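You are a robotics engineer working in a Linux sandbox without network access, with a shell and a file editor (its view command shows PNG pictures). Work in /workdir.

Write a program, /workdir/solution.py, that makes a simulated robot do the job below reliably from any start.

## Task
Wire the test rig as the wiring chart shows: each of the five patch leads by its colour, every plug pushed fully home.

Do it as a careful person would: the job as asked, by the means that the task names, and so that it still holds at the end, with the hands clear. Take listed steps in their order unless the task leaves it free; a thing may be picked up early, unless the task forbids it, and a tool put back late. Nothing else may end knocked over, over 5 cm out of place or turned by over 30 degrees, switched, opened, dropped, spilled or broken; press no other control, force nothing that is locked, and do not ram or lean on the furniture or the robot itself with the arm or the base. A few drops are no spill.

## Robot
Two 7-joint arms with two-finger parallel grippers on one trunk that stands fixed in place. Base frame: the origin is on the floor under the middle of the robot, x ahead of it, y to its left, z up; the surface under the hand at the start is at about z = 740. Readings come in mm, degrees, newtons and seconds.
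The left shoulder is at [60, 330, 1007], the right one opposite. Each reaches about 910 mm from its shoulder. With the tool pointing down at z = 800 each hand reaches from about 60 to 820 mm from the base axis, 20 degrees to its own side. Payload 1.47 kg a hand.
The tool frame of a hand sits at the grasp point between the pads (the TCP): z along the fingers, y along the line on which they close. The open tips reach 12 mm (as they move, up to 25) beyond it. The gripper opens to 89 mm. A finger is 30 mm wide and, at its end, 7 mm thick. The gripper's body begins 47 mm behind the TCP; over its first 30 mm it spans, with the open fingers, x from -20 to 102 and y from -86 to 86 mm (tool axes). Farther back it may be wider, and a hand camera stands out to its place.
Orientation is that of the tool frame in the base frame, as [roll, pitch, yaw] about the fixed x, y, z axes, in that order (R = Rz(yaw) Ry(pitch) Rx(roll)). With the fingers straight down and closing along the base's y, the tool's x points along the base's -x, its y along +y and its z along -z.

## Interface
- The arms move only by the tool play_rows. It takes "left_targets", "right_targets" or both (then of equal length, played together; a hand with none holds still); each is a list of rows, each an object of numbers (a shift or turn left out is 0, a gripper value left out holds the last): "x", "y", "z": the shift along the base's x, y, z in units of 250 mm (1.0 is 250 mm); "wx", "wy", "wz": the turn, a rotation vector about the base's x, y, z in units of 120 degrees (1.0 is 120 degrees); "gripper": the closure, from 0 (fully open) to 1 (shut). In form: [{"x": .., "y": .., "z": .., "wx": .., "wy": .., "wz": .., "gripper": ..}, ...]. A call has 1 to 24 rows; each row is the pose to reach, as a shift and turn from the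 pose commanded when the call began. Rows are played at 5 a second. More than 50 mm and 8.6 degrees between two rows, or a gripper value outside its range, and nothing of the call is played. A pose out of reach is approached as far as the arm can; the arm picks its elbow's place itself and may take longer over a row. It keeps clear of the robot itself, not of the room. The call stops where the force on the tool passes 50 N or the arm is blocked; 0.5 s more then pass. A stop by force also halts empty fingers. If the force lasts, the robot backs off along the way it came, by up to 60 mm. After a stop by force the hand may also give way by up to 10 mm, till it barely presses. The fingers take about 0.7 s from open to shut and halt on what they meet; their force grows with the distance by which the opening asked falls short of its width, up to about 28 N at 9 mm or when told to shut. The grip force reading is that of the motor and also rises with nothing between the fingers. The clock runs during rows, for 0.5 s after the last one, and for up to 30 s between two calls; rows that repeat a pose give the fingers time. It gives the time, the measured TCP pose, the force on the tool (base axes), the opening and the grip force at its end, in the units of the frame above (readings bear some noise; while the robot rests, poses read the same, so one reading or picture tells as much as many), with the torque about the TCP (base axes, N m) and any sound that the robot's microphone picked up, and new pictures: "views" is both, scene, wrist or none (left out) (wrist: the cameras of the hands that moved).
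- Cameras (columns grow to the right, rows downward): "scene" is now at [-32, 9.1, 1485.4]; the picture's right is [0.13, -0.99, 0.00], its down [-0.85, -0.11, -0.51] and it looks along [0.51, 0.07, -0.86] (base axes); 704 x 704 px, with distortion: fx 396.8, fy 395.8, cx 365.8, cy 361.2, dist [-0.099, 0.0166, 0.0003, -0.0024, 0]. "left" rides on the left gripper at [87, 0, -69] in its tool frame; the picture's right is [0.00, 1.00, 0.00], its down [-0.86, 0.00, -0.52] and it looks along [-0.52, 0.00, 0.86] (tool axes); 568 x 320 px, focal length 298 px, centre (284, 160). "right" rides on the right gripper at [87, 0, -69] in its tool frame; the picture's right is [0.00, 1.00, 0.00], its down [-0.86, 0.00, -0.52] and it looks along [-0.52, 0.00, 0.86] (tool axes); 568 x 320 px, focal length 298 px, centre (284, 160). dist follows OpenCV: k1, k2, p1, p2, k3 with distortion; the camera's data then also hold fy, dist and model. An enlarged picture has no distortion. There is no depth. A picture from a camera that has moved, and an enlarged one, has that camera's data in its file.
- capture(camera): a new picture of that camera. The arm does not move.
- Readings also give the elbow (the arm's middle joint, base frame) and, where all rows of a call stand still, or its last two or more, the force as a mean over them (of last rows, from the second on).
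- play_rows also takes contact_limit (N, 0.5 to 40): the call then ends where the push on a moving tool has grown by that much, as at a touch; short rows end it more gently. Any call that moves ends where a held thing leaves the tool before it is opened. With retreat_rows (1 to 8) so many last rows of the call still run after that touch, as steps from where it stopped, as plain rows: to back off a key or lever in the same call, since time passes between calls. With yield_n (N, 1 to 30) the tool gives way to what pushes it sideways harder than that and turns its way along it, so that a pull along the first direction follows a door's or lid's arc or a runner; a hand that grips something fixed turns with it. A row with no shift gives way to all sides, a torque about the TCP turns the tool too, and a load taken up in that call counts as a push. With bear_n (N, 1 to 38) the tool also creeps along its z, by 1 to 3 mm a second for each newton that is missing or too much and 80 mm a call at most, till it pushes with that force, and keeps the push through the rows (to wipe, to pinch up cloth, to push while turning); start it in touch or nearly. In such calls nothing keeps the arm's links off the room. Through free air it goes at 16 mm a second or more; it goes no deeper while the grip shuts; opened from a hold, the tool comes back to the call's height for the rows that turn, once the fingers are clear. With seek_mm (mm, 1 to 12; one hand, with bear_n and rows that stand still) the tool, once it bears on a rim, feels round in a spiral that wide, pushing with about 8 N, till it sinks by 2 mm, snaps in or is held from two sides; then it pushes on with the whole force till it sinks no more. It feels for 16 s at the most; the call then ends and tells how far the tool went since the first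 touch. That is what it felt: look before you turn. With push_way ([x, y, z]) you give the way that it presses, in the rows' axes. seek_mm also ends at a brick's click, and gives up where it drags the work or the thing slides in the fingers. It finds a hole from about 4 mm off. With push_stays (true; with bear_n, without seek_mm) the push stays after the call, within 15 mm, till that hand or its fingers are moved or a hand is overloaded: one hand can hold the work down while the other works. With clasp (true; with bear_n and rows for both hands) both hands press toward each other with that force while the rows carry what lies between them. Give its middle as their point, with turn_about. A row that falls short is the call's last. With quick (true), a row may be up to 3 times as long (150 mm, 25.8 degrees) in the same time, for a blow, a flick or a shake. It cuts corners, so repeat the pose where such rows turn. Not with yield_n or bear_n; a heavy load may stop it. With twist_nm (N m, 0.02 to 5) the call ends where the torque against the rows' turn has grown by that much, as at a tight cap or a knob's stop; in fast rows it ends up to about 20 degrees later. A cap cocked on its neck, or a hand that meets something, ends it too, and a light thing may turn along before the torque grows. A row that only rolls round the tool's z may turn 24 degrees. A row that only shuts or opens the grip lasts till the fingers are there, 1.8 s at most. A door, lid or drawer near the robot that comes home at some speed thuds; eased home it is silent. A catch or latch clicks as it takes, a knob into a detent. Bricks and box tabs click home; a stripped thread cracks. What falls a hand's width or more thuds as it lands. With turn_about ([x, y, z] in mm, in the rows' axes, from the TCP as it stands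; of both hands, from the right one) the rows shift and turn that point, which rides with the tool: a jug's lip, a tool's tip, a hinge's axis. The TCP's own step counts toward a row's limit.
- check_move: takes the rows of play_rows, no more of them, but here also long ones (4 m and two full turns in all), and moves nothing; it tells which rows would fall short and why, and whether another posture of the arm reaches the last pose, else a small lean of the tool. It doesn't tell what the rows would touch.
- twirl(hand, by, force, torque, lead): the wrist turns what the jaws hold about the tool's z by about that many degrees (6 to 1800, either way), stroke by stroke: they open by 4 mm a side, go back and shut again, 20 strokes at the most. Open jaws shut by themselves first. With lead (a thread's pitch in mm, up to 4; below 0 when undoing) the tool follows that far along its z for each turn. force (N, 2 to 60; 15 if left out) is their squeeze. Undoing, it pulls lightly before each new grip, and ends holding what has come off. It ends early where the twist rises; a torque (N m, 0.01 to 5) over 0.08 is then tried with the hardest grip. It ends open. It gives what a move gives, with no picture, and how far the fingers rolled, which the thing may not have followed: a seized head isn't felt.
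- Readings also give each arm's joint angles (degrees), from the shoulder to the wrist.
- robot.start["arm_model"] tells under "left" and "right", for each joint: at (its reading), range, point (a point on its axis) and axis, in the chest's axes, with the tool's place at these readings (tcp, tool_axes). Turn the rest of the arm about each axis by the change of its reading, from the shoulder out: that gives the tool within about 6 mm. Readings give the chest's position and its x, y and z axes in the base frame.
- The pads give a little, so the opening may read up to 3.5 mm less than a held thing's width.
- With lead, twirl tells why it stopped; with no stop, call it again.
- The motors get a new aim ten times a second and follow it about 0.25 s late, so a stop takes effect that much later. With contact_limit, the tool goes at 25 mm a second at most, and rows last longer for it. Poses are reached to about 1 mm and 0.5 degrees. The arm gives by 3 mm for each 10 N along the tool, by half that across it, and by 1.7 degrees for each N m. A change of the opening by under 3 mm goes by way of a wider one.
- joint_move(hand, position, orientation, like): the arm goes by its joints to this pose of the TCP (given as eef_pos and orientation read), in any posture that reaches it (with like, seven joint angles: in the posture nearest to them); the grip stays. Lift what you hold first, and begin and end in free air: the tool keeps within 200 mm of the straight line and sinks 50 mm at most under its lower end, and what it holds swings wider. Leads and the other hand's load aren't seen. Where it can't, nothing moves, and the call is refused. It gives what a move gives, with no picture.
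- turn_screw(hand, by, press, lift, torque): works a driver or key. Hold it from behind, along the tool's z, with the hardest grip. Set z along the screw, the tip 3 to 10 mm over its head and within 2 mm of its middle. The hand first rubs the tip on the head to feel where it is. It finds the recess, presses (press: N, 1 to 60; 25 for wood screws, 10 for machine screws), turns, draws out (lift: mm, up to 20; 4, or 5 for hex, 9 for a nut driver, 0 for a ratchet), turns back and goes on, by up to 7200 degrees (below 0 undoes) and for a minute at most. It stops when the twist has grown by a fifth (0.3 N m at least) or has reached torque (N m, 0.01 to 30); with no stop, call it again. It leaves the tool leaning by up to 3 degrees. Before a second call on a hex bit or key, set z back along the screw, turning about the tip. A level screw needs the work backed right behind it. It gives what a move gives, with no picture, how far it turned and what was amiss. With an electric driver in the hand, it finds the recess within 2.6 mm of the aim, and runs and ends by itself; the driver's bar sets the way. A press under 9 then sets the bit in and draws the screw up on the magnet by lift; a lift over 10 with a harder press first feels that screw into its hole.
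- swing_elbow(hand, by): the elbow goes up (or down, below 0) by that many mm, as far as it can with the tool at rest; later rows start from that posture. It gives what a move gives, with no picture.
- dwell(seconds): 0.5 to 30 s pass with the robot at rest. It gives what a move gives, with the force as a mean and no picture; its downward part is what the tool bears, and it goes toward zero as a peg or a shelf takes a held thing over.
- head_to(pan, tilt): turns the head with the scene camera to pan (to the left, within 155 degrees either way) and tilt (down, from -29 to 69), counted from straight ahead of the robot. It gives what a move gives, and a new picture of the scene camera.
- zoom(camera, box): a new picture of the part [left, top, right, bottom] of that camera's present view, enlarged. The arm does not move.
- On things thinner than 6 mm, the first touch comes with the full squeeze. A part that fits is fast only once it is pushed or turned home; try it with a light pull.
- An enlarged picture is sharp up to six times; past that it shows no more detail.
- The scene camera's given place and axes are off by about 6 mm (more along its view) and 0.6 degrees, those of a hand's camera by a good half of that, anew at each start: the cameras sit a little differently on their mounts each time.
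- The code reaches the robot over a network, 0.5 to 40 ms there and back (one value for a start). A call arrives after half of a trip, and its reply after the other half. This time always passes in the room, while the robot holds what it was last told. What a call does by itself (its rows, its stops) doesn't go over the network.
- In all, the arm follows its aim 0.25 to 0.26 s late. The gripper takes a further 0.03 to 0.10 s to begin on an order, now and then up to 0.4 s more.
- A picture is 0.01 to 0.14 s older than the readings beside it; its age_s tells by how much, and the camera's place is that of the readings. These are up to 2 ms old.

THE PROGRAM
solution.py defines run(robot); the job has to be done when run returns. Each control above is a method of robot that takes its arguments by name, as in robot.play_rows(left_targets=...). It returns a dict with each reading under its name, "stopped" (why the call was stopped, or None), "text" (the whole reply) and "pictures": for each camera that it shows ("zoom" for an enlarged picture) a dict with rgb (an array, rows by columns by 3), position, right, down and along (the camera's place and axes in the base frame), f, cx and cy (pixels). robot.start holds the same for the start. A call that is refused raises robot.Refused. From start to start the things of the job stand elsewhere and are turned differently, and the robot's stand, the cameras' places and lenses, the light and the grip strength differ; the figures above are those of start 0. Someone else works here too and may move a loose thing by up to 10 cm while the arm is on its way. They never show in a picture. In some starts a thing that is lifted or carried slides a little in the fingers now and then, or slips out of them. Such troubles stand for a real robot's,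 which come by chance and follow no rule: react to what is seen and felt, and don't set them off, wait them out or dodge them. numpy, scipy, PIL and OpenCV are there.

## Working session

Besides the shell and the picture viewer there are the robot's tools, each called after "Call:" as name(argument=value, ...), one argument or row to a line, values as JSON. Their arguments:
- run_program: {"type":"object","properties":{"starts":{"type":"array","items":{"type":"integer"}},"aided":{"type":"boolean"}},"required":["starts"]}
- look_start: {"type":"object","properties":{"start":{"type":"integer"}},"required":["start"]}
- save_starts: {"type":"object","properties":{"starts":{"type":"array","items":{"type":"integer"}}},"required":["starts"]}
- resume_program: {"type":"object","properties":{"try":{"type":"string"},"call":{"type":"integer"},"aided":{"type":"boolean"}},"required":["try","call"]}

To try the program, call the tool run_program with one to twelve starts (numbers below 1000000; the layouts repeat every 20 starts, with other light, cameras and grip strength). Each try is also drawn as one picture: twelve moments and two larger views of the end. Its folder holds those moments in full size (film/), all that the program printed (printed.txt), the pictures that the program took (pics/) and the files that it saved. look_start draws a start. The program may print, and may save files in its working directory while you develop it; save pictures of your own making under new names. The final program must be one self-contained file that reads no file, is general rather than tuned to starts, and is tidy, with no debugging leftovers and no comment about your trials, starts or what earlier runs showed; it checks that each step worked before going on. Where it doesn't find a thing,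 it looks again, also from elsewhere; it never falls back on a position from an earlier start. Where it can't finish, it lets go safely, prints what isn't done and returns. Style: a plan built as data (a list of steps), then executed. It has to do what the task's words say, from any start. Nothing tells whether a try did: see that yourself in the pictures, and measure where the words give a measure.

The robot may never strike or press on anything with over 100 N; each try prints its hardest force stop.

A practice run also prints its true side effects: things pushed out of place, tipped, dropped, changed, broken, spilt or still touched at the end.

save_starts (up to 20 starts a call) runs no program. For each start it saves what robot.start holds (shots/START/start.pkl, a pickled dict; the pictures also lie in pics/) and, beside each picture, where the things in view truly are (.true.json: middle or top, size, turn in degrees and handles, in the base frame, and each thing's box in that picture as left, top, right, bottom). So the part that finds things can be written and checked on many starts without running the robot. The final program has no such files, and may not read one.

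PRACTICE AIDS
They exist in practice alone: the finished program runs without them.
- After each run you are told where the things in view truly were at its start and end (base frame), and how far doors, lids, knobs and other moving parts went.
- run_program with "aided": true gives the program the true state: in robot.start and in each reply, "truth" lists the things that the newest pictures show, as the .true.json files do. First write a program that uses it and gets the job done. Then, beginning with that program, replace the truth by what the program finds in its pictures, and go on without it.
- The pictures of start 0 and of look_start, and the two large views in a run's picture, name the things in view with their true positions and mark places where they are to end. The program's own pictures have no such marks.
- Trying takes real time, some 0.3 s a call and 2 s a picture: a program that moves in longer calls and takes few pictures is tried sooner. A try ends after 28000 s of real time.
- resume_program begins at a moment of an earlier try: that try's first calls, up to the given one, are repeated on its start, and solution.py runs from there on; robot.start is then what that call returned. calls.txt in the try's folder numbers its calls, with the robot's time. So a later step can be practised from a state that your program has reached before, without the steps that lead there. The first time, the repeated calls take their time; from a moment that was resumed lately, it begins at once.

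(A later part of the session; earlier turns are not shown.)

Call:
run_program(
  starts=[126,140,149,151,152,153,155,156,158,148,161,167],
  aided=true,
)

```text
start 126: the program ran to its end; ended at 479 s after 337 calls; force stops 0; side effects: none; picture: runs/024_start126/film.png
truly, at the start (base frame, mm): red patch lead middle [396.0, 431.0, 748.0]; red banana plug middle [289.0, 438.0, 751.0], turned -83.0 degrees; red banana plug middle [294.0, 399.0, 751.0], turned -83.0 degrees; black patch lead middle [405.0, 355.0, 748.0]; black banana plug middle [298.0, 363.0, 751.0], turned -83.0 degrees; black banana plug middle [303.0, 323.0, 751.0], turned -83.0 degrees; green patch lead middle [414.0, 280.0, 748.0]; green banana plug middle [307.0, 287.0, 751.0], turned -83.0 degrees; green banana plug middle [312.0, 248.0, 751.0], turned -83.0 degrees; yellow patch lead middle [429.0, -290.0, 748.0]; yellow banana plug middle [325.0, -267.0, 751.0], turned -91.0 degrees; yellow banana plug middle [324.0, -307.0, 751.0], turned -92.0 degrees; blue patch lead middle [427.0, -366.0, 748.0]; blue banana plug middle [323.0, -343.0, 751.0], turned -91.0 degrees; blue banana plug middle [322.0, -383.0, 751.0], turned -92.0 degrees; test rig middle [415.0, -13.0, 783.0], turned -88.0 degrees
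truly, at the end (base frame, mm): red patch lead middle [411.0, 127.0, 859.0]; red banana plug middle [435.0, 36.0, 807.0], turned -87.0 degrees; red banana plug middle [396.0, 158.0, 827.0], turned -72.0 degrees; black patch lead middle [413.0, 49.0, 871.0]; black banana plug middle [400.0, 34.0, 807.0], turned 93.0 degrees; black banana plug middle [398.0, 110.0, 827.0], turned -87.0 degrees; green patch lead middle [384.0, 76.0, 869.0]; green banana plug middle [361.0, 133.0, 827.0], turned -72.0 degrees; green banana plug middle [367.0, -3.0, 807.0], turned 3.0 degrees; yellow patch lead middle [467.0, -134.0, 872.0]; yellow banana plug middle [439.0, -56.0, 807.0], turned -178.0 degrees; yellow banana plug middle [412.0, -178.0, 807.0], turned -103.0 degrees; blue patch lead middle [412.0, -109.0, 882.0]; blue banana plug middle [372.0, -127.0, 807.0], turned -103.0 degrees; blue banana plug middle [387.0, -58.0, 807.0], turned 2.0 degrees; white banana plug middle [321.0, -419.0, 751.0], turned -91.0 degrees
All five leads are connected.
calls 292 pictures 70 cpu 85

start 140: the program ran to its end; ended at 500 s after 331 calls; force stops 0; side effects: none; picture: runs/024_start140/film.png
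truly, at the start (base frame, mm): red patch lead middle [458.0, 471.0, 748.0]; red banana plug middle [352.0, 485.0, 751.0], turned -87.0 degrees; red banana plug middle [354.0, 445.0, 751.0], turned -87.0 degrees; black patch lead middle [462.0, 394.0, 748.0]; black banana plug middle [356.0, 409.0, 751.0], turned -87.0 degrees; black banana plug middle [358.0, 369.0, 751.0], turned -87.0 degrees; green patch lead middle [466.0, 319.0, 748.0]; green banana plug middle [360.0, 333.0, 751.0], turned -87.0 degrees; green banana plug middle [362.0, 293.0, 751.0], turned -87.0 degrees; yellow patch lead middle [424.0, -240.0, 748.0]; yellow banana plug middle [321.0, -213.0, 751.0], turned -94.0 degrees; yellow banana plug middle [319.0, -253.0, 751.0], turned -94.0 degrees; blue patch lead middle [420.0, -316.0, 748.0]; blue banana plug middle [316.0, -289.0, 751.0], turned -94.0 degrees; blue banana plug middle [314.0, -329.0, 751.0], turned -94.0 degrees; test rig middle [470.0, 40.0, 783.0], turned -90.0 degrees
truly, at the end (base frame, mm): red patch lead middle [473.0, 180.0, 859.0]; red banana plug middle [492.0, 88.0, 807.0], turned -90.0 degrees; red banana plug middle [458.0, 212.0, 827.0], turned -74.0 degrees; black patch lead middle [474.0, 116.0, 865.0]; black banana plug middle [457.0, 88.0, 807.0], turned 90.0 degrees; black banana plug middle [458.0, 164.0, 827.0], turned -74.0 degrees; green patch lead middle [443.0, 129.0, 866.0]; green banana plug middle [422.0, 188.0, 827.0], turned -60.0 degrees; green banana plug middle [422.0, 52.0, 807.0], turned 1.0 degrees; yellow patch lead middle [514.0, -71.0, 889.0]; yellow banana plug middle [492.0, -4.0, 807.0], turned -92.0 degrees; yellow banana plug middle [460.0, -124.0, 807.0], turned -90.0 degrees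; blue patch lead middle [471.0, -51.0, 891.0]; blue banana plug middle [440.0, -4.0, 807.0], turned 180.0 degrees; blue banana plug middle [422.0, -72.0, 807.0], turned -90.0 degrees; first lead tray middle [430.0, 393.0, 744.0], turned -87.0 degrees
All five leads are connected.
calls 286 pictures 70 cpu 90

start 149: the program ran to its end; ended at 687 s after 474 calls; force stops 0; side effects: none; picture: runs/024_start149/film.png
truly, at the start (base frame, mm): red patch lead middle [482.0, 435.0, 748.0]; red banana plug middle [375.0, 442.0, 751.0], turned -83.0 degrees; red banana plug middle [380.0, 402.0, 751.0], turned -83.0 degrees; black patch lead middle [492.0, 359.0, 748.0]; black banana plug middle [385.0, 366.0, 751.0], turned -83.0 degrees; black banana plug middle [390.0, 327.0, 751.0], turned -83.0 degrees; green patch lead middle [501.0, 284.0, 748.0]; green banana plug middle [394.0, 291.0, 751.0], turned -83.0 degrees; green banana plug middle [399.0, 251.0, 751.0], turned -83.0 degrees; yellow patch lead middle [512.0, -301.0, 748.0]; yellow banana plug middle [409.0, -271.0, 751.0], turned -95.0 degrees; yellow banana plug middle [405.0, -311.0, 751.0], turned -96.0 degrees; blue patch lead middle [504.0, -376.0, 748.0]; blue banana plug middle [402.0, -346.0, 751.0], turned -95.0 degrees; blue banana plug middle [398.0, -386.0, 751.0], turned -96.0 degrees; test rig middle [470.0, -10.0, 783.0], turned -90.0 degrees
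truly, at the end (base frame, mm): red patch lead middle [454.0, 87.0, 882.0]; red banana plug middle [492.0, 38.0, 807.0], turned 93.0 degrees; red banana plug middle [458.0, 162.0, 827.0], turned -90.0 degrees; black patch lead middle [503.0, 75.0, 873.0]; black banana plug middle [457.0, 38.0, 807.0], turned 92.0 degrees; black banana plug middle [458.0, 114.0, 827.0], turned -90.0 degrees; green patch lead middle [447.0, 77.0, 861.0]; green banana plug middle [422.0, 138.0, 827.0], turned -90.0 degrees; green banana plug middle [422.0, 1.0, 807.0], turned 1.0 degrees; yellow patch lead middle [517.0, -128.0, 882.0]; yellow banana plug middle [492.0, -54.0, 807.0], turned -179.0 degrees; yellow banana plug middle [460.0, -174.0, 807.0], turned -90.0 degrees; blue patch lead middle [472.0, -101.0, 889.0]; blue banana plug middle [440.0, -54.0, 807.0], turned -180.0 degrees; blue banana plug middle [422.0, -122.0, 807.0], turned -90.0 degrees; white banana plug middle [395.0, -422.0, 751.0], turned -95.0 degrees
connect red BRIDGE DC +: no loose red plug was within reach
connect black BRIDGE DC -: the black plug has to be laid down afresh
connect black BRIDGE DC -: the left hand strays from its way
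connect blue LOAD COM: the plug left the fingers
All five leads are connected.
calls 413 pictures 98 cpu 130

start 151: the program ran to its end; ended at 517 s after 370 calls; force stops 0; side effects: none; picture: runs/024_start151/film.png
truly, at the start (base frame, mm): red patch lead middle [440.0, 416.0, 748.0]; red banana plug middle [335.0, 438.0, 751.0], turned -91.0 degrees; red banana plug middle [334.0, 398.0, 751.0], turned -91.0 degrees; black patch lead middle [438.0, 340.0, 748.0]; black banana plug middle [334.0, 362.0, 751.0], turned -91.0 degrees; black banana plug middle [333.0, 322.0, 751.0], turned -91.0 degrees; green patch lead middle [437.0, 264.0, 748.0]; green banana plug middle [332.0, 286.0, 751.0], turned -91.0 degrees; green banana plug middle [331.0, 246.0, 751.0], turned -91.0 degrees; yellow patch lead middle [412.0, -282.0, 748.0]; yellow banana plug middle [306.0, -266.0, 751.0], turned -88.0 degrees; yellow banana plug middle [308.0, -306.0, 751.0], turned -88.0 degrees; blue patch lead middle [415.0, -358.0, 748.0]; blue banana plug middle [309.0, -342.0, 751.0], turned -88.0 degrees; blue banana plug middle [311.0, -382.0, 751.0], turned -88.0 degrees; first lead tray middle [406.0, 341.0, 744.0], turned -91.0 degrees
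truly, at the end (base frame, mm): red patch lead middle [452.0, 106.0, 893.0]; red banana plug middle [431.0, 37.0, 807.0], turned 90.0 degrees; red banana plug middle [398.0, 162.0, 827.0], turned -76.0 degrees; black patch lead middle [433.0, 72.0, 866.0]; black banana plug middle [396.0, 38.0, 807.0], turned 90.0 degrees; black banana plug middle [398.0, 113.0, 827.0], turned -90.0 degrees; green patch lead middle [382.0, 91.0, 872.0]; green banana plug middle [362.0, 138.0, 827.0], turned -76.0 degrees; green banana plug middle [360.0, 2.0, 807.0], turned 89.0 degrees; yellow patch lead middle [452.0, -125.0, 885.0]; yellow banana plug middle [430.0, -55.0, 807.0], turned -93.0 degrees; yellow banana plug middle [396.0, -174.0, 807.0], turned -106.0 degrees; blue patch lead middle [409.0, -104.0, 887.0]; blue banana plug middle [378.0, -54.0, 807.0], turned 180.0 degrees; blue banana plug middle [359.0, -122.0, 807.0], turned -106.0 degrees; white banana plug middle [312.0, -418.0, 751.0], turned -88.0 degrees
connect black BRIDGE DC -: the black plug has slid too far in the fingers
All five leads are connected.
calls 321 pictures 78 cpu 95

start 152: the program ran to its end; ended at 502 s after 347 calls; force stops 0; side effects: none; picture: runs/024_start152/film.png
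truly, at the start (base frame, mm): red patch lead middle [426.0, 428.0, 748.0]; red banana plug middle [320.0, 433.0, 751.0], turned -82.0 degrees; red banana plug middle [325.0, 394.0, 751.0], turned -82.0 degrees; black patch lead middle [437.0, 353.0, 748.0]; black banana plug middle [330.0, 358.0, 751.0], turned -82.0 degrees; black banana plug middle [335.0, 319.0, 751.0], turned -82.0 degrees; green patch lead middle [447.0, 277.0, 748.0]; green banana plug middle [340.0, 283.0, 751.0], turned -82.0 degrees; green banana plug middle [346.0, 243.0, 751.0], turned -82.0 degrees; yellow patch lead middle [418.0, -321.0, 748.0]; yellow banana plug middle [325.0, -269.0, 751.0], turned -108.0 degrees; yellow banana plug middle [313.0, -307.0, 751.0], turned -108.0 degrees; blue patch lead middle [395.0, -393.0, 748.0]; blue banana plug middle [301.0, -341.0, 751.0], turned -108.0 degrees; blue banana plug middle [289.0, -379.0, 751.0], turned -108.0 degrees; first lead tray middle [405.0, 348.0, 744.0], turned -82.0 degrees
truly, at the end (base frame, mm): red patch lead middle [467.0, 116.0, 885.0]; red banana plug middle [446.0, 39.0, 807.0], turned -178.0 degrees; red banana plug middle [409.0, 163.0, 827.0], turned -74.0 degrees; black patch lead middle [457.0, 86.0, 870.0]; black banana plug middle [411.0, 39.0, 807.0], turned -178.0 degrees; black banana plug middle [410.0, 115.0, 827.0], turned -89.0 degrees; green patch lead middle [398.0, 86.0, 871.0]; green banana plug middle [374.0, 138.0, 827.0], turned -73.0 degrees; green banana plug middle [376.0, 2.0, 807.0], turned 1.0 degrees; yellow patch lead middle [475.0, -128.0, 871.0]; yellow banana plug middle [447.0, -53.0, 807.0], turned -179.0 degrees; yellow banana plug middle [417.0, -173.0, 807.0], turned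 -104.0 degrees; blue patch lead middle [426.0, -103.0, 890.0]; blue banana plug middle [395.0, -54.0, 807.0], turned -179.0 degrees; blue banana plug middle [378.0, -122.0, 807.0], turned -106.0 degrees; second lead tray middle [365.0, -383.0, 744.0], turned -108.0 degrees
All five leads are connected.
calls 302 pictures 70 cpu 87

start 153: the program ran to its end; ended at 578 s after 412 calls; force stops 0; side effects: none; picture: runs/024_start153/film.png
truly, at the start (base frame, mm): red patch lead middle [466.0, 482.0, 748.0]; red banana plug middle [359.0, 488.0, 751.0], turned -82.0 degrees; red banana plug middle [364.0, 448.0, 751.0], turned -82.0 degrees; black patch lead middle [476.0, 407.0, 748.0]; black banana plug middle [369.0, 412.0, 751.0], turned -82.0 degrees; black banana plug middle [375.0, 373.0, 751.0], turned -82.0 degrees; green patch lead middle [487.0, 332.0, 748.0]; green banana plug middle [380.0, 337.0, 751.0], turned -82.0 degrees; green banana plug middle [385.0, 298.0, 751.0], turned -82.0 degrees; yellow patch lead middle [485.0, -238.0, 748.0]; yellow banana plug middle [380.0, -216.0, 751.0], turned -91.0 degrees; yellow banana plug middle [380.0, -256.0, 751.0], turned -91.0 degrees; blue patch lead middle [484.0, -314.0, 748.0]; blue banana plug middle [379.0, -292.0, 751.0], turned -91.0 degrees; blue banana plug middle [379.0, -332.0, 751.0], turned -91.0 degrees; test rig middle [459.0, 40.0, 783.0], turned -91.0 degrees
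truly, at the end (base frame, mm): red patch lead middle [502.0, 155.0, 893.0]; red banana plug middle [482.0, 87.0, 807.0], turned 90.0 degrees; red banana plug middle [450.0, 212.0, 827.0], turned -76.0 degrees; black patch lead middle [494.0, 129.0, 870.0]; black banana plug middle [447.0, 88.0, 807.0], turned 91.0 degrees; black banana plug middle [449.0, 164.0, 827.0], turned -91.0 degrees; green patch lead middle [430.0, 113.0, 877.0]; green banana plug middle [413.0, 188.0, 827.0], turned -76.0 degrees; green banana plug middle [411.0, 52.0, 807.0], turned -90.0 degrees; yellow patch lead middle [460.0, -86.0, 839.0]; yellow banana plug middle [481.0, -5.0, 807.0], turned 88.0 degrees; yellow banana plug middle [447.0, -124.0, 807.0], turned -92.0 degrees; blue patch lead middle [447.0, -29.0, 864.0]; blue banana plug middle [429.0, -4.0, 807.0], turned 179.0 degrees; blue banana plug middle [410.0, -72.0, 807.0], turned -91.0 degrees; white banana plug middle [378.0, -368.0, 751.0], turned -91.0 degrees
connect black BRIDGE DC -: the black plug has to be laid down afresh
connect blue BRIDGE OUT B: the plug left the fingers
All five leads are connected.
calls 360 pictures 84 cpu 99

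start 155: the program ran to its end; ended at 535 s after 370 calls; force stops 0; side effects: none; picture: runs/024_start155/film.png
truly, at the start (base frame, mm): red patch lead middle [483.0, 411.0, 748.0]; red banana plug middle [377.0, 425.0, 751.0], turned -87.0 degrees; red banana plug middle [379.0, 385.0, 751.0], turned -87.0 degrees; black patch lead middle [487.0, 334.0, 748.0]; black banana plug middle [381.0, 349.0, 751.0], turned -87.0 degrees; black banana plug middle [383.0, 309.0, 751.0], turned -87.0 degrees; green patch lead middle [491.0, 259.0, 748.0]; green banana plug middle [385.0, 273.0, 751.0], turned -87.0 degrees; green banana plug middle [387.0, 233.0, 751.0], turned -87.0 degrees; yellow patch lead middle [464.0, -285.0, 748.0]; yellow banana plug middle [358.0, -270.0, 751.0], turned -87.0 degrees; yellow banana plug middle [361.0, -310.0, 751.0], turned -87.0 degrees; blue patch lead middle [469.0, -361.0, 748.0]; blue banana plug middle [363.0, -346.0, 751.0], turned -87.0 degrees; blue banana plug middle [365.0, -386.0, 751.0], turned -87.0 degrees; test rig middle [465.0, -14.0, 783.0], turned -91.0 degrees
truly, at the end (base frame, mm): red patch lead middle [494.0, 92.0, 909.0]; red banana plug middle [488.0, 34.0, 807.0], turned 90.0 degrees; red banana plug middle [455.0, 158.0, 827.0], turned -91.0 degrees; black patch lead middle [497.0, 74.0, 874.0]; black banana plug middle [453.0, 34.0, 807.0], turned 90.0 degrees; black banana plug middle [455.0, 110.0, 827.0], turned -90.0 degrees; green patch lead middle [439.0, 81.0, 856.0]; green banana plug middle [419.0, 135.0, 827.0], turned -90.0 degrees; green banana plug middle [417.0, -2.0, 807.0], turned 0.0 degrees; yellow patch lead middle [511.0, -135.0, 872.0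]; yellow banana plug middle [486.0, -58.0, 807.0], turned 179.0 degrees; yellow banana plug middle [453.0, -178.0, 807.0], turned -106.0 degrees; blue patch lead middle [467.0, -104.0, 888.0]; blue banana plug middle [434.0, -57.0, 807.0], turned 180.0 degrees; blue banana plug middle [415.0, -125.0, 807.0], turned -91.0 degrees; white banana plug middle [367.0, -422.0, 751.0], turned -87.0 degrees
connect black BRIDGE DC -: the black plug has to be laid down afresh
All five leads are connected.
calls 322 pictures 76 cpu 93

start 156: the program ran to its end; ended at 595 s after 425 calls; force stops 0; side effects: none; picture: runs/024_start156/film.png
truly, at the start (base frame, mm): red patch lead middle [423.0, 419.0, 748.0]; red banana plug middle [318.0, 432.0, 751.0], turned -86.0 degrees; red banana plug middle [320.0, 393.0, 751.0], turned -87.0 degrees; black patch lead middle [428.0, 343.0, 748.0]; black banana plug middle [322.0, 357.0, 751.0], turned -86.0 degrees; black banana plug middle [325.0, 317.0, 751.0], turned -87.0 degrees; green patch lead middle [433.0, 267.0, 748.0]; green banana plug middle [327.0, 281.0, 751.0], turned -86.0 degrees; green banana plug middle [329.0, 241.0, 751.0], turned -87.0 degrees; yellow patch lead middle [377.0, -291.0, 748.0]; yellow banana plug middle [273.0, -264.0, 751.0], turned -93.0 degrees; yellow banana plug middle [271.0, -304.0, 751.0], turned -94.0 degrees; blue patch lead middle [372.0, -367.0, 748.0]; blue banana plug middle [269.0, -340.0, 751.0], turned -93.0 degrees; blue banana plug middle [266.0, -380.0, 751.0], turned -94.0 degrees; first lead tray middle [396.0, 341.0, 744.0], turned -86.0 degrees
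truly, at the end (base frame, mm): red patch lead middle [463.0, 118.0, 877.0]; red banana plug middle [437.0, 39.0, 807.0], turned 179.0 degrees; red banana plug middle [407.0, 164.0, 827.0], turned -85.0 degrees; black patch lead middle [451.0, 74.0, 884.0]; black banana plug middle [402.0, 41.0, 807.0], turned 178.0 degrees; black banana plug middle [406.0, 116.0, 827.0], turned -94.0 degrees; green patch lead middle [390.0, 105.0, 848.0]; green banana plug middle [371.0, 142.0, 827.0], turned -73.0 degrees; green banana plug middle [366.0, 6.0, 807.0], turned 88.0 degrees; yellow patch lead middle [455.0, -133.0, 862.0]; yellow banana plug middle [434.0, -53.0, 807.0], turned 178.0 degrees; yellow banana plug middle [398.0, -171.0, 807.0], turned -108.0 degrees; blue patch lead middle [413.0, -99.0, 889.0]; blue banana plug middle [382.0, -51.0, 807.0], turned 178.0 degrees; blue banana plug middle [362.0, -118.0, 807.0], turned -93.0 degrees; second lead tray middle [340.0, -365.0, 744.0], turned -94.0 degrees
connect red SUPPLY +: the red plug was not felt to go home in SUPPLY +
All five leads are connected.
calls 375 pictures 84 cpu 102

start 158: the program ran to its end; ended at 481 s after 340 calls; force stops 0; side effects: none; picture: runs/024_start158/film.png
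truly, at the start (base frame, mm): red patch lead middle [412.0, 411.0, 748.0]; red banana plug middle [307.0, 431.0, 751.0], turned -90.0 degrees; red banana plug middle [307.0, 391.0, 751.0], turned -90.0 degrees; black patch lead middle [412.0, 335.0, 748.0]; black banana plug middle [307.0, 355.0, 751.0], turned -90.0 degrees; black banana plug middle [307.0, 315.0, 751.0], turned -90.0 degrees; green patch lead middle [412.0, 259.0, 748.0]; green banana plug middle [307.0, 279.0, 751.0], turned -90.0 degrees; green banana plug middle [307.0, 239.0, 751.0], turned -90.0 degrees; yellow patch lead middle [432.0, -293.0, 748.0]; yellow banana plug middle [328.0, -269.0, 751.0], turned -92.0 degrees; yellow banana plug middle [327.0, -309.0, 751.0], turned -92.0 degrees; blue patch lead middle [429.0, -369.0, 748.0]; blue banana plug middle [325.0, -345.0, 751.0], turned -92.0 degrees; blue banana plug middle [324.0, -385.0, 751.0], turned -92.0 degrees; test rig middle [430.0, -10.0, 783.0], turned -86.0 degrees
truly, at the end (base frame, mm): red patch lead middle [442.0, 94.0, 911.0]; red banana plug middle [448.0, 39.0, 807.0], turned 95.0 degrees; red banana plug middle [404.0, 160.0, 827.0], turned -86.0 degrees; black patch lead middle [456.0, 78.0, 885.0]; black banana plug middle [413.0, 36.0, 807.0], turned 95.0 degrees; black banana plug middle [408.0, 112.0, 827.0], turned -87.0 degrees; green patch lead middle [418.0, 72.0, 886.0]; green banana plug middle [370.0, 133.0, 827.0], turned -86.0 degrees; green banana plug middle [381.0, -3.0, 807.0], turned 5.0 degrees; yellow patch lead middle [483.0, -120.0, 887.0]; yellow banana plug middle [455.0, -53.0, 807.0], turned -85.0 degrees; yellow banana plug middle [432.0, -175.0, 807.0], turned -101.0 degrees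; blue patch lead middle [437.0, -104.0, 891.0]; blue banana plug middle [403.0, -57.0, 807.0], turned -175.0 degrees; blue banana plug middle [391.0, -126.0, 807.0], turned -101.0 degrees; second lead tray middle [398.0, -368.0, 744.0], turned -92.0 degrees
All five leads are connected.
calls 295 pictures 70 cpu 87

start 148: the program ran to its end; ended at 571 s after 410 calls; force stops 0; side effects: none; picture: runs/024_start148/film.png
truly, at the start (base frame, mm): red patch lead middle [462.0, 461.0, 748.0]; red banana plug middle [357.0, 481.0, 751.0], turned -90.0 degrees; red banana plug middle [357.0, 441.0, 751.0], turned -90.0 degrees; black patch lead middle [462.0, 385.0, 748.0]; black banana plug middle [357.0, 405.0, 751.0], turned -90.0 degrees; black banana plug middle [357.0, 365.0, 751.0], turned -90.0 degrees; green patch lead middle [462.0, 309.0, 748.0]; green banana plug middle [357.0, 329.0, 751.0], turned -90.0 degrees; green banana plug middle [357.0, 289.0, 751.0], turned -90.0 degrees; yellow patch lead middle [461.0, -252.0, 748.0]; yellow banana plug middle [362.0, -212.0, 751.0], turned -101.0 degrees; yellow banana plug middle [355.0, -252.0, 751.0], turned -101.0 degrees; blue patch lead middle [447.0, -327.0, 748.0]; blue banana plug middle [348.0, -287.0, 751.0], turned -101.0 degrees; blue banana plug middle [340.0, -326.0, 751.0], turned -101.0 degrees; test rig middle [458.0, 45.0, 783.0], turned -89.0 degrees
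truly, at the end (base frame, mm): red patch lead middle [498.0, 162.0, 896.0]; red banana plug middle [480.0, 93.0, 807.0], turned 91.0 degrees; red banana plug middle [444.0, 216.0, 827.0], turned -75.0 degrees; black patch lead middle [488.0, 135.0, 870.0]; black banana plug middle [445.0, 92.0, 807.0], turned 92.0 degrees; black banana plug middle [445.0, 169.0, 827.0], turned -89.0 degrees; green patch lead middle [447.0, 140.0, 882.0]; green banana plug middle [408.0, 192.0, 827.0], turned -74.0 degrees; green banana plug middle [410.0, 56.0, 807.0], turned 1.0 degrees; yellow patch lead middle [508.0, -72.0, 878.0]; yellow banana plug middle [481.0, 1.0, 807.0], turned 180.0 degrees; yellow banana plug middle [450.0, -119.0, 807.0], turned -89.0 degrees; blue patch lead middle [462.0, -46.0, 889.0]; blue banana plug middle [429.0, 0.0, 807.0], turned 180.0 degrees; blue banana plug middle [412.0, -68.0, 807.0], turned -90.0 degrees; second lead tray middle [416.0, -321.0, 744.0], turned -101.0 degrees
connect black BRIDGE DC -: the black plug has to be laid down afresh
connect black BRIDGE DC -: the left hand did not arrive: None
All five leads are connected.
calls 359 pictures 84 cpu 108

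start 161: the program ran to its end; ended at 564 s after 399 calls; force stops 0; side effects: none; picture: runs/024_start161/film.png
truly, at the start (base frame, mm): red patch lead middle [407.0, 428.0, 748.0]; red banana plug middle [301.0, 442.0, 751.0], turned -86.0 degrees; red banana plug middle [303.0, 402.0, 751.0], turned -87.0 degrees; black patch lead middle [411.0, 352.0, 748.0]; black banana plug middle [305.0, 366.0, 751.0], turned -86.0 degrees; black banana plug middle [308.0, 326.0, 751.0], turned -87.0 degrees; green patch lead middle [416.0, 276.0, 748.0]; green banana plug middle [310.0, 290.0, 751.0], turned -86.0 degrees; green banana plug middle [312.0, 250.0, 751.0], turned -87.0 degrees; yellow patch lead middle [434.0, -299.0, 748.0]; yellow banana plug middle [334.0, -264.0, 751.0], turned -98.0 degrees; yellow banana plug middle [328.0, -303.0, 751.0], turned -99.0 degrees; blue patch lead middle [423.0, -374.0, 748.0]; blue banana plug middle [322.0, -339.0, 751.0], turned -98.0 degrees; blue banana plug middle [317.0, -378.0, 751.0], turned -99.0 degrees; test rig middle [420.0, -10.0, 783.0], turned -90.0 degrees
truly, at the end (base frame, mm): red patch lead middle [450.0, 104.0, 897.0]; red banana plug middle [442.0, 38.0, 807.0], turned -89.0 degrees; red banana plug middle [408.0, 162.0, 827.0], turned -75.0 degrees; black patch lead middle [449.0, 80.0, 866.0]; black banana plug middle [407.0, 38.0, 807.0], turned 93.0 degrees; black banana plug middle [408.0, 114.0, 827.0], turned -89.0 degrees; green patch lead middle [413.0, 75.0, 892.0]; green banana plug middle [372.0, 138.0, 827.0], turned -75.0 degrees; green banana plug middle [372.0, 2.0, 807.0], turned 0.0 degrees; yellow patch lead middle [463.0, -124.0, 890.0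]; yellow banana plug middle [442.0, -54.0, 807.0], turned -92.0 degrees; yellow banana plug middle [410.0, -174.0, 807.0], turned -105.0 degrees; blue patch lead middle [422.0, -104.0, 888.0]; blue banana plug middle [390.0, -54.0, 807.0], turned 180.0 degrees; blue banana plug middle [372.0, -122.0, 807.0], turned -105.0 degrees; white banana plug middle [311.0, -414.0, 751.0], turned -98.0 degrees
connect black BRIDGE DC -: the black plug has to be laid down afresh
connect black BRIDGE DC -: the black plug was not felt to go home in BRIDGE DC -
All five leads are connected.
calls 350 pictures 81 cpu 100

start 167: the program ran to its end; ended at 516 s after 375 calls; force stops 0; side effects: none; picture: runs/024_start167/film.png
truly, at the start (base frame, mm): red patch lead middle [420.0, 381.0, 748.0]; red banana plug middle [314.0, 384.0, 751.0], turned -81.0 degrees; red banana plug middle [320.0, 345.0, 751.0], turned -81.0 degrees; black patch lead middle [432.0, 305.0, 748.0]; black banana plug middle [325.0, 309.0, 751.0], turned -81.0 degrees; black banana plug middle [331.0, 270.0, 751.0], turned -81.0 degrees; green patch lead middle [443.0, 230.0, 748.0]; green banana plug middle [337.0, 234.0, 751.0], turned -81.0 degrees; green banana plug middle [343.0, 194.0, 751.0], turned -81.0 degrees; yellow patch lead middle [428.0, -381.0, 748.0]; yellow banana plug middle [337.0, -324.0, 751.0], turned -111.0 degrees; yellow banana plug middle [323.0, -362.0, 751.0], turned -111.0 degrees; blue patch lead middle [401.0, -452.0, 748.0]; blue banana plug middle [310.0, -395.0, 751.0], turned -111.0 degrees; blue banana plug middle [296.0, -433.0, 751.0], turned -111.0 degrees; test rig middle [418.0, -66.0, 783.0], turned -90.0 degrees
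truly, at the end (base frame, mm): red patch lead middle [463.0, 52.0, 892.0]; red banana plug middle [440.0, -18.0, 807.0], turned -179.0 degrees; red banana plug middle [406.0, 106.0, 827.0], turned -91.0 degrees; black patch lead middle [451.0, 28.0, 879.0]; black banana plug middle [405.0, -17.0, 807.0], turned -179.0 degrees; black banana plug middle [406.0, 58.0, 827.0], turned -90.0 degrees; green patch lead middle [394.0, 37.0, 871.0]; green banana plug middle [370.0, 83.0, 827.0], turned -89.0 degrees; green banana plug middle [370.0, -54.0, 807.0], turned 90.0 degrees; yellow patch lead middle [463.0, -191.0, 865.0]; yellow banana plug middle [440.0, -110.0, 807.0], turned -180.0 degrees; yellow banana plug middle [407.0, -230.0, 807.0], turned -120.0 degrees; blue patch lead middle [418.0, -163.0, 887.0]; blue banana plug middle [388.0, -109.0, 807.0], turned -178.0 degrees; blue banana plug middle [369.0, -177.0, 807.0], turned -120.0 degrees; second lead tray middle [371.0, -440.0, 744.0], turned -111.0 degrees
All five leads are connected.
calls 330 pictures 72 cpu 83
```

```bash
cd /workdir; cat dev/odd.sh dev/brief.sh; dev/odd.sh 024 | cut -c1-260
```

```text
#!/bin/bash
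# the unusual lines of some runs
for d in /workdir/runs/$1*; do echo "--- $(basename $d)"; python3 - $d/dev.txt <<'P'
import sys,re
step=''
for l in open(sys.argv[1]):
    l=l.rstrip()
    m=re.search(r"== connect \((.*?)\)",l)
    if m: step=m[1].replace("'",'')
    odd=(not l.startswith(' ') and ' == ' not in l and not l.startswith('calls')) or re.search(r'== (put_down|lay_again|examine)|cannot reach|out of reach|blocked|force|pop|thud|left the',l)
    m=re.search(r'probe True \[\s*(\S+)\s+(\S+)\s+(\S+?)\s*\]',l)
    if m and float(m[3])>-3: odd=True
    m=re.search(r'way in.*rise (\d+) cramp (\d+)',l)
    if m and (int(m[1])>10 or int(m[2])>10): odd=True
    m=re.search(r'grip #.*? tilt (\S+) roll \S+ \[(\S+)\s+(\S+?)\s*\]',l)
    if m and (float(m[1])>10 or min(float(m[2]),float(m[3]))<0.6): odd=True
    if '== look_round' in l and step: odd=True
    m=re.search(r"pressed (\d+) clearance (\S+) (\S+)",l)
    if m and (float(m[2])<0.9 or m[3]!="True"): odd=True
    if odd: print(f'[{step}]',l.strip().split(' anchors')[0][:170])
P
done
#!/bin/bash
# short view of a run's log
grep -v "refit #\|settled\|heard: snap\|standing #\|rig now\|^  rig \|^  chart\|^    *found\|  closed \|probe False\|^  File\|^    [a-z~]" /workdir/runs/$1/dev.txt | cut -c1-${2:-190}
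--- 024_start126
[red, BRIDGE DC +] way in left yaw 0 gate rise 10 cramp 39
[black, SUPPLY -] pressed 20 clearance 0.7 True
[green, BRIDGE EARTH] All five leads are connected.
--- 024_start140
[green, BRIDGE EARTH] All five leads are connected.
--- 024_start148
[black, BRIDGE DC -] connect black BRIDGE DC -: the black plug has to be laid down afresh
[black, BRIDGE DC -] 283.2 call 181 == put_down ('left',) cpu 48
[black, BRIDGE DC -] 301.2 call 189 == look_round () cpu 48
[black, BRIDGE DC -] connect black BRIDGE DC -: the left hand did not arrive: None
[black, BRIDGE DC -] 334.3 call 212 == look_round () cpu 56
[black, BRIDGE DC -] probe True [ 1.3 -0.8 -0.6]
[green, BRIDGE EARTH] All five leads are connected.
--- 024_start149
[red, BRIDGE DC +] 189.5 call 122 == lay_again ('red', 'SUPPLY +') cpu 35
[red, BRIDGE DC +] 189.5 call 122 == examine ('SUPPLY +',) cpu 35
[red, BRIDGE DC +] 215.9 l n7 [438.3, 161.6, 872.0, -0.2, -0.2, -28.5] F [-0.6, -0.4, -0.4] w 12.6 21.8 q [46, -13, -24, 155, -57, 18, -107] el 1306 heard: pop
[red, BRIDGE DC +] pressed 20 clearance 0.7 True
[red, BRIDGE DC +] connect red BRIDGE DC +: no loose red plug was within reach
[red, BRIDGE DC +] pressed 20 clearance -0.7 True
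[black, SUPPLY -] 295.9 call 186 == look_round () cpu 43
[black, BRIDGE DC -] connect black BRIDGE DC -: the black plug has to be laid down afresh
[black, BRIDGE DC -] 375.8 call 229 == put_down ('left',) cpu 62
[black, BRIDGE DC -] 394.9 call 237 == look_round () cpu 62
[black, BRIDGE DC -] connect black BRIDGE DC -: the left hand strays from its way
[black, BRIDGE DC -] 428.5 call 256 == look_round () cpu 75
[blue, LOAD COM] 499.7 r n22 [398.5, -389.1, 886.0, -4.2, 0.1, 41.5] F [-0.4, -0.1, 2.1] w 0.1 17.6 q [108, -50, -101, 109, -32, 106, -150] el 1189 stopped in row 11 (right hand): the hel
[blue, LOAD COM] connect blue LOAD COM: the plug left the fingers
[blue, LOAD COM] 505.3 call 302 == look_round () cpu 92
[green, BRIDGE EARTH] All five leads are connected.
--- 024_start151
[black, BRIDGE DC -] grip #43 c[390.4, 37.9, 838.6] psi 178 tilt 44.5 roll -1 [0.78 0.86] true [([397.0, 37.0, 838.0], 180.0, 43)] held [ 3.6  0.3 23. ] slant 104.6
[black, BRIDGE DC -] connect black BRIDGE DC -: the black plug has slid too far in the fingers
[black, BRIDGE DC -] 282.1 call 181 == put_down ('left',) cpu 45
[black, BRIDGE DC -] 299.8 call 189 == look_round () cpu 45
[black, BRIDGE DC -] grip #51 c[396.3, 37.8, 840.9] psi -6 tilt 10.1 roll -5 [0.9  0.92] true [([396.0, 38.0, 841.0], 90.0, 10)] held [-8.6  0.4 27.8] slant 49.8
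[green, BRIDGE EARTH] All five leads are connected.
--- 024_start152
[blue, LOAD COM] pressed 20 clearance 0.2 True
[green, BRIDGE EARTH] All five leads are connected.
--- 024_start153
[red, SUPPLY +] probe True [-0.8  0.1 -2.6]
[black, BRIDGE DC -] connect black BRIDGE DC -: the black plug has to be laid down afresh
[black, BRIDGE DC -] 291.6 call 185 == put_down ('left',) cpu 43
[black, BRIDGE DC -] 310.2 call 193 == look_round () cpu 43
[black, BRIDGE DC -] pressed 20 clearance -0.5 True
[blue, BRIDGE OUT B] 435.4 r n18 [338.6, 12.6, 869.3, -1.8, 0.5, 1.6] F [-1.0, -0.2, 0.5] w 0.2 19.0 q [75, 3, -25, 131, 4, 47, -131] el 1296 stopped in row 11 (right hand): the held thing le
[blue, BRIDGE OUT B] connect blue BRIDGE OUT B: the plug left the fingers
[blue, BRIDGE OUT B] 443.5 call 274 == look_round () cpu 64
[green, BRIDGE EARTH] All five leads are connected.
--- 024_start155
[black, BRIDGE DC -] connect black BRIDGE DC -: the black plug has to be laid down afresh
[black, BRIDGE DC -] 279.4 call 175 == put_down ('left',) cpu 44
[black, BRIDGE DC -] 296.6 call 183 == look_round () cpu 44
[green, BRIDGE EARTH] pressed 20 clearance 0.3 True
[green, BRIDGE EARTH] All five leads are connected.
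--- 024_start156
[yellow, LOAD 10 OHM] probe True [0.3 0.3 3.3]
[yellow, LOAD 10 OHM] pressed 20 clearance -0.3 True
[green, BRIDGE EARTH] 500.6 call 316 == examine ('SUPPLY +',) cpu 82
[red, SUPPLY +] 519.7 call 323 == examine ('SUPPLY +',) cpu 89
[red, SUPPLY +] pressed 20 clearance 3.6 False
[red, SUPPLY +] pressed 20 clearance 5.0 False
[red, SUPPLY +] pressed 25 clearance -0.0 False
[red, SUPPLY +] pressed 25 clearance 5.2 False
[red, SUPPLY +] connect red SUPPLY +: the red plug was not felt to go home in SUPPLY +
[red, SUPPLY +] 584.9 call 362 == examine ('SUPPLY +',) cpu 91
[red, SUPPLY +] All five leads are connected.
--- 024_start158
[red, SUPPLY +] 131.7 r n12 [367.8, -219.6, 1020.3, 1.9, 0.5, -23.3] F [0.4, 0.9, 0.1] w 24.0 0.0 q [176, 54, -156, 154, 18, 54, -176] el 1219 right hand out of reach, approached as far 
[green, BRIDGE EARTH] All five leads are connected.
--- 024_start161
[red, SUPPLY +] 127.5 r n12 [357.0, -254.3, 1024.4, -0.5, 0.3, -15.5] F [1.0, 0.4, -0.4] w 23.8 0.0 q [175, 50, -164, 150, 12, 64, -176] el 1233 right hand out of reach, approached as fa
[red, BRIDGE DC +] way in left yaw 0 gate rise 10 cramp 27
[black, BRIDGE DC -] connect black BRIDGE DC -: the black plug has to be laid down afresh
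[black, BRIDGE DC -] 281.5 call 173 == put_down ('left',) cpu 44
[black, BRIDGE DC -] 298.9 call 181 == look_round () cpu 44
[black, BRIDGE DC -] pressed 20 clearance -0.0 True
[black, BRIDGE DC -] pressed 20 clearance -0.1 True
[black, BRIDGE DC -] pressed 25 clearance -0.2 True
[black, BRIDGE DC -] pressed 25 clearance 0.0 True
[black, BRIDGE DC -] connect black BRIDGE DC -: the black plug was not felt to go home in BRIDGE DC -
[black, BRIDGE DC -] 372.1 call 233 == examine ('BRIDGE DC -',) cpu 55
[blue, LOAD COM] 377.6 call 239 == look_round () cpu 56
[green, BRIDGE EARTH] All five leads are connected.
--- 024_start167
[black, SUPPLY -] pressed 20 clearance 0.6 True
[green, SUPPLY EARTH] probe True [ 1.5 -1.1 -0.1]
[green, BRIDGE EARTH] All five leads are connected.
```

```bash
cd /workdir; sed -n '/== inspect/,$p' runs/024_start156/dev.txt | cut -c1-220; echo; grep -n -A14 "stereo #51\|301.2 call\|298.9 call" runs/024_start161/dev.txt | cut -c1-220 | head -40; grep -A22 "301.2 call" runs/024_start148/dev.txt | cut -c1-220
```

```text
495.8 call 309 == inspect () cpu 78
  rig now [413.4  -7.9 740.2] -1.9
  standing #68 yellow ([0.1, 0.1, 0.2], [0.0, 0.61, 0.9, 0.96])
  standing #68 yellow ([-0.1, 0.0, 0.2], [0.16, 0.28, 0.83, 0.88])
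  standing #68 red ([0.1, 0.1, 1.9], [0.86, 0.97, 0.0, 0.35])
500.6 call 316 == examine ('SUPPLY +',) cpu 82
  standing #72 red ([0.1, -0.1, 1.8], [0.94, 0.98])
  standing #68 red ([0.1, 0.5, 0.6], [0.83, 0.22, 0.0, 0.69])
  standing #68 black ([0.2, -0.2, 0.1], [0.49, 0.82, 0.0, 0.65])
  standing #68 black ([0.3, 0.1, 0.0], [0.84, 0.43, 0.0, 0.58])
  standing #68 blue ([0.1, 0.2, 0.2], [0.0, 0.94, 0.82, 0.83])
  standing #68 blue ([0.1, 0.4, 0.1], [0.0, 0.43, 0.94, 0.57])
  standing #68 green ([-0.0, 0.1, 0.7], [0.9, 0.93, 0.0, 0.83])
  standing #68 green ([-0.2, 0.1, 1.0], [0.94, 0.94, 0.96, 0.86])
519.7 call 323 == connect ('red', 'SUPPLY +') cpu 89
519.7 call 323 == examine ('SUPPLY +',) cpu 89
  standing #74 red ([-0.2, 0.2, 2.1], [0.94, 0.95])
  refit #76 c[407.9, 162.2, 826.4] psi 86 tilt 2.2 roll -16 [0.72] true [([407.0, 164.0, 828.0], -77.0, 0)]
    537.2 l n5 [408.9, 144.5, 850.7, 94.0, 0.4, -28.1] F [-0.4, -1.6, 4.8] w 30.1 0.9 q [60, 11, -22, 126, -18, 65, -38] el 1288 stopped in row 5 (left hand): touch
  closed left pose [409.0, 145.0, 848.0, 94.0, 0.0, -28.0] nominal [-6.5  0.  24.3] held [-4.6 -0.  24.8] w 13.2 true [([408.0, 164.0, 828.0], -86.0, 1)]
   pressed 20 clearance 3.6 False
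   pressed 20 clearance 5.0 False
   pressed 25 clearance -0.0 False
   pressed 25 clearance 5.2 False
  after SUPPLY + [407.1 164.4 815.2] [([437.0, 39.0, 807.0], 179.0, 0), ([407.0, 164.0, 827.0], -85.0, 1)]
connect red SUPPLY +: the red plug was not felt to go home in SUPPLY +
577.5 call 358 == recover () cpu 91
579.9 call 360 == park ('left',) cpu 91
584.9 call 362 == connect ('red', 'SUPPLY +') cpu 91
584.9 call 362 == examine ('SUPPLY +',) cpu 91
  standing #77 red ([0.3, -0.3, 0.4], [0.83, 0.41])
  after SUPPLY + [407.1 164.4 815.2] [([437.0, 39.0, 807.0], 179.0, 0), ([407.0, 164.0, 827.0], -85.0, 1)]
590.5 call 368 == inspect () cpu 92
  rig now [413.4  -7.9 740.2] -1.9
  standing #80 yellow ([0.1, 0.1, 0.1], [0.0, 0.67, 0.91, 0.94])
  standing #80 yellow ([0.0, 0.0, 0.2], [0.0, 0.41, 0.85, 0.9])
  standing #80 red ([0.0, 0.5, 0.4], [0.86, 0.34, 0.0, 0.71])
  standing #80 black ([0.3, -0.4, 0.3], [0.84, 0.8, 0.0, 0.78])
  standing #80 black ([0.1, 0.1, 0.1], [0.77, 0.47, 0.0, 0.64])
  standing #80 blue ([-0.1, 0.2, 0.1], [0.0, 0.93, 0.86, 0.78])
  standing #80 blue ([0.1, 0.2, 0.1], [0.0, 0.39, 0.95, 0.61])
  standing #80 green ([-0.1, 0.1, 0.9], [0.94, 0.84, 0.0, 0.83])
  standing #80 green ([-0.0, 0.4, 0.8], [0.92, 0.95, 0.96, 0.85])
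  standing #80 red ([0.1, -0.2, 0.5], [0.62, 0.76, 0.0, 0.49])
All five leads are connected.
calls 375 pictures 84 cpu 102

89:298.9 call 181 == connect ('black', 'BRIDGE DC -') cpu 44
90:298.9 call 181 == look_round () cpu 44
91-  rig now [419.4  -9.5 740. ] 0.04
92-  stereo #46 black [235.0, 55.0, 752.0] true [([235.0, 57.0, 749.0], 101.0, 78), ([408.0, 114.0, 827.0], -90.0, 0)]
93-     found c[234.3, 57.9, 749.7] psi 12 tilt 77.8 roll -1 [0.85, 0.72] clutter 0.023
94-  refit #48 c[234.8, 57.8, 749.5] psi 11 tilt 77.8 roll -1 [0.95] true [([235.0, 57.0, 749.0], 101.0, 78)]
95-    323.4 l n5 [250.7, 60.9, 780.8, 11.3, -0.1, 39.4] F [-0.7, -0.5, 1.2] w 29.7 0.1 q [77, 19, -40, 135, 43, 69, -164] el 1270 stopped in row 2 (left hand): touch
96-  closed left pose [251.0, 61.0, 773.0, 11.0, -0.0, 40.0] nominal [-4.5  0.  25.9] held [-9.3  0.  32.2] w 13.3 true [([235.0, 58.0, 749.0], 102.0, 78)]
97-  way in left yaw 0 gate rise 10 cramp 0
98-  grip #49 c[406.6, 39.2, 840.7] psi 1 tilt 5.7 roll 1 [0.9  0.96] true [([407.0, 39.0, 841.0], 93.0, 6)] held [-8.7  1.1 32.2] slant 46.6 anchors [[0.2, 0.3, 0.0], [-0.2, -0.8, -0.0]]
99-   settled 3 [ 0.1 -0.2  0.7]
100-   probe False [ 0.1 -0.3 -8. ]
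101-    339.2 l n8 [378.7, 36.7, 823.6, 0.7, -0.1, -44.2] F [-2.19, 2.93, 12.96] w 13.3 21.8 q [59, 3, -7, 148, -91, 34, -45] el 1298 heard: snap
102-   pressed 20 clearance -0.0 True
103-   pressed 20 clearance -0.1 True
104-   pressed 25 clearance -0.2 True
301.2 call 189 == connect ('black', 'BRIDGE DC -') cpu 48
301.2 call 189 == look_round () cpu 48
  rig now [458.8  44.6 740.2] 0.54
  stereo #46 black [278.0, 107.0, 752.0] true [([275.0, 110.0, 749.0], 102.0, 78), ([445.0, 168.0, 827.0], -89.0, 0)]
     found c[276.2, 109.8, 749.3] psi 12 tilt 80.1 roll -2 [0.82, 0.92] clutter 0.02
  refit #48 c[276.0, 110.0, 749.2] psi 12 tilt 80.0 roll -2 [0.94] true [([275.0, 110.0, 749.0], 102.0, 78)]
  closed left pose [292.0, 113.0, 774.0, 12.0, -0.0, 42.0] nominal [-6.1  0.  27.1] held [ 3.4  0.  24.9] w 29.5 true [([275.0, 110.0, 749.0], 102.0, 78)]
  after BRIDGE DC - [445.3  92.5 795.2] [([275.0, 110.0, 749.0], 102.0, 78), ([445.0, 168.0, 827.0], -89.0, 0)]
connect black BRIDGE DC -: the left hand did not arrive: None
326.8 call 208 == recover () cpu 56
329.2 call 210 == park ('left',) cpu 56
334.3 call 212 == connect ('black', 'BRIDGE DC -') cpu 56
334.3 call 212 == look_round () cpu 56
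  rig now [458.8  44.6 740.2] 0.54
  stereo #52 black [278.0, 107.0, 752.0] true [([275.0, 110.0, 749.0], 102.0, 78), ([445.0, 168.0, 827.0], -89.0, 0)]
     found c[276.3, 109.7, 748.3] psi 12 tilt 79.8 roll -1 [0.82, 0.87] clutter 0.02
  refit #54 c[275.5, 109.8, 748.3] psi 12 tilt 79.6 roll -2 [1.] true [([275.0, 110.0, 749.0], 102.0, 78)]
  closed left pose [290.0, 113.0, 773.0, 12.0, -0.0, 26.0] nominal [ 0.1  0.  26.3] held [-1.7  0.  26.4] w 13.1 true [([275.0, 109.0, 749.0], 102.0, 78)]
  way in left yaw 0 gate rise 10 cramp 0
  grip #55 c[444.5, 91.7, 841.9] psi -151 tilt 0.9 roll 31 [0.94 0.93] true [([444.0, 92.0, 842.0], 91.0, 1)] held [-1.   0.  26.3] slant 37.1 anchors [[-0.0, -0.3, 0.0], [0.1, 0.3, -0.0]]
   settled 0 [ 0.5  0.2 -0.5]
    373.0 l n9 [424.8, 91.6, 840.5, 0.4, -0.4, -53.2] F [-1.1, 1.0, 1.0] w 12.8 28.1 q [55, -1, -11, 152, -111, 37, -34] el 1302 stopped in row 6 (left hand): touch
   probe True [ 1.3 -0.8 -0.6]
  grip #57 c[445.2, 92.9, 841.1] psi 1 tilt 0.1 roll 0 [0.91 0.96] true [([445.0, 93.0, 841.0], 91.0, 0)] held [-0.9  0.1 26.3] slant 37.1 anchors [[0.2, -0.2, 0.0], [0.1, 0.3, -0.0]]
```

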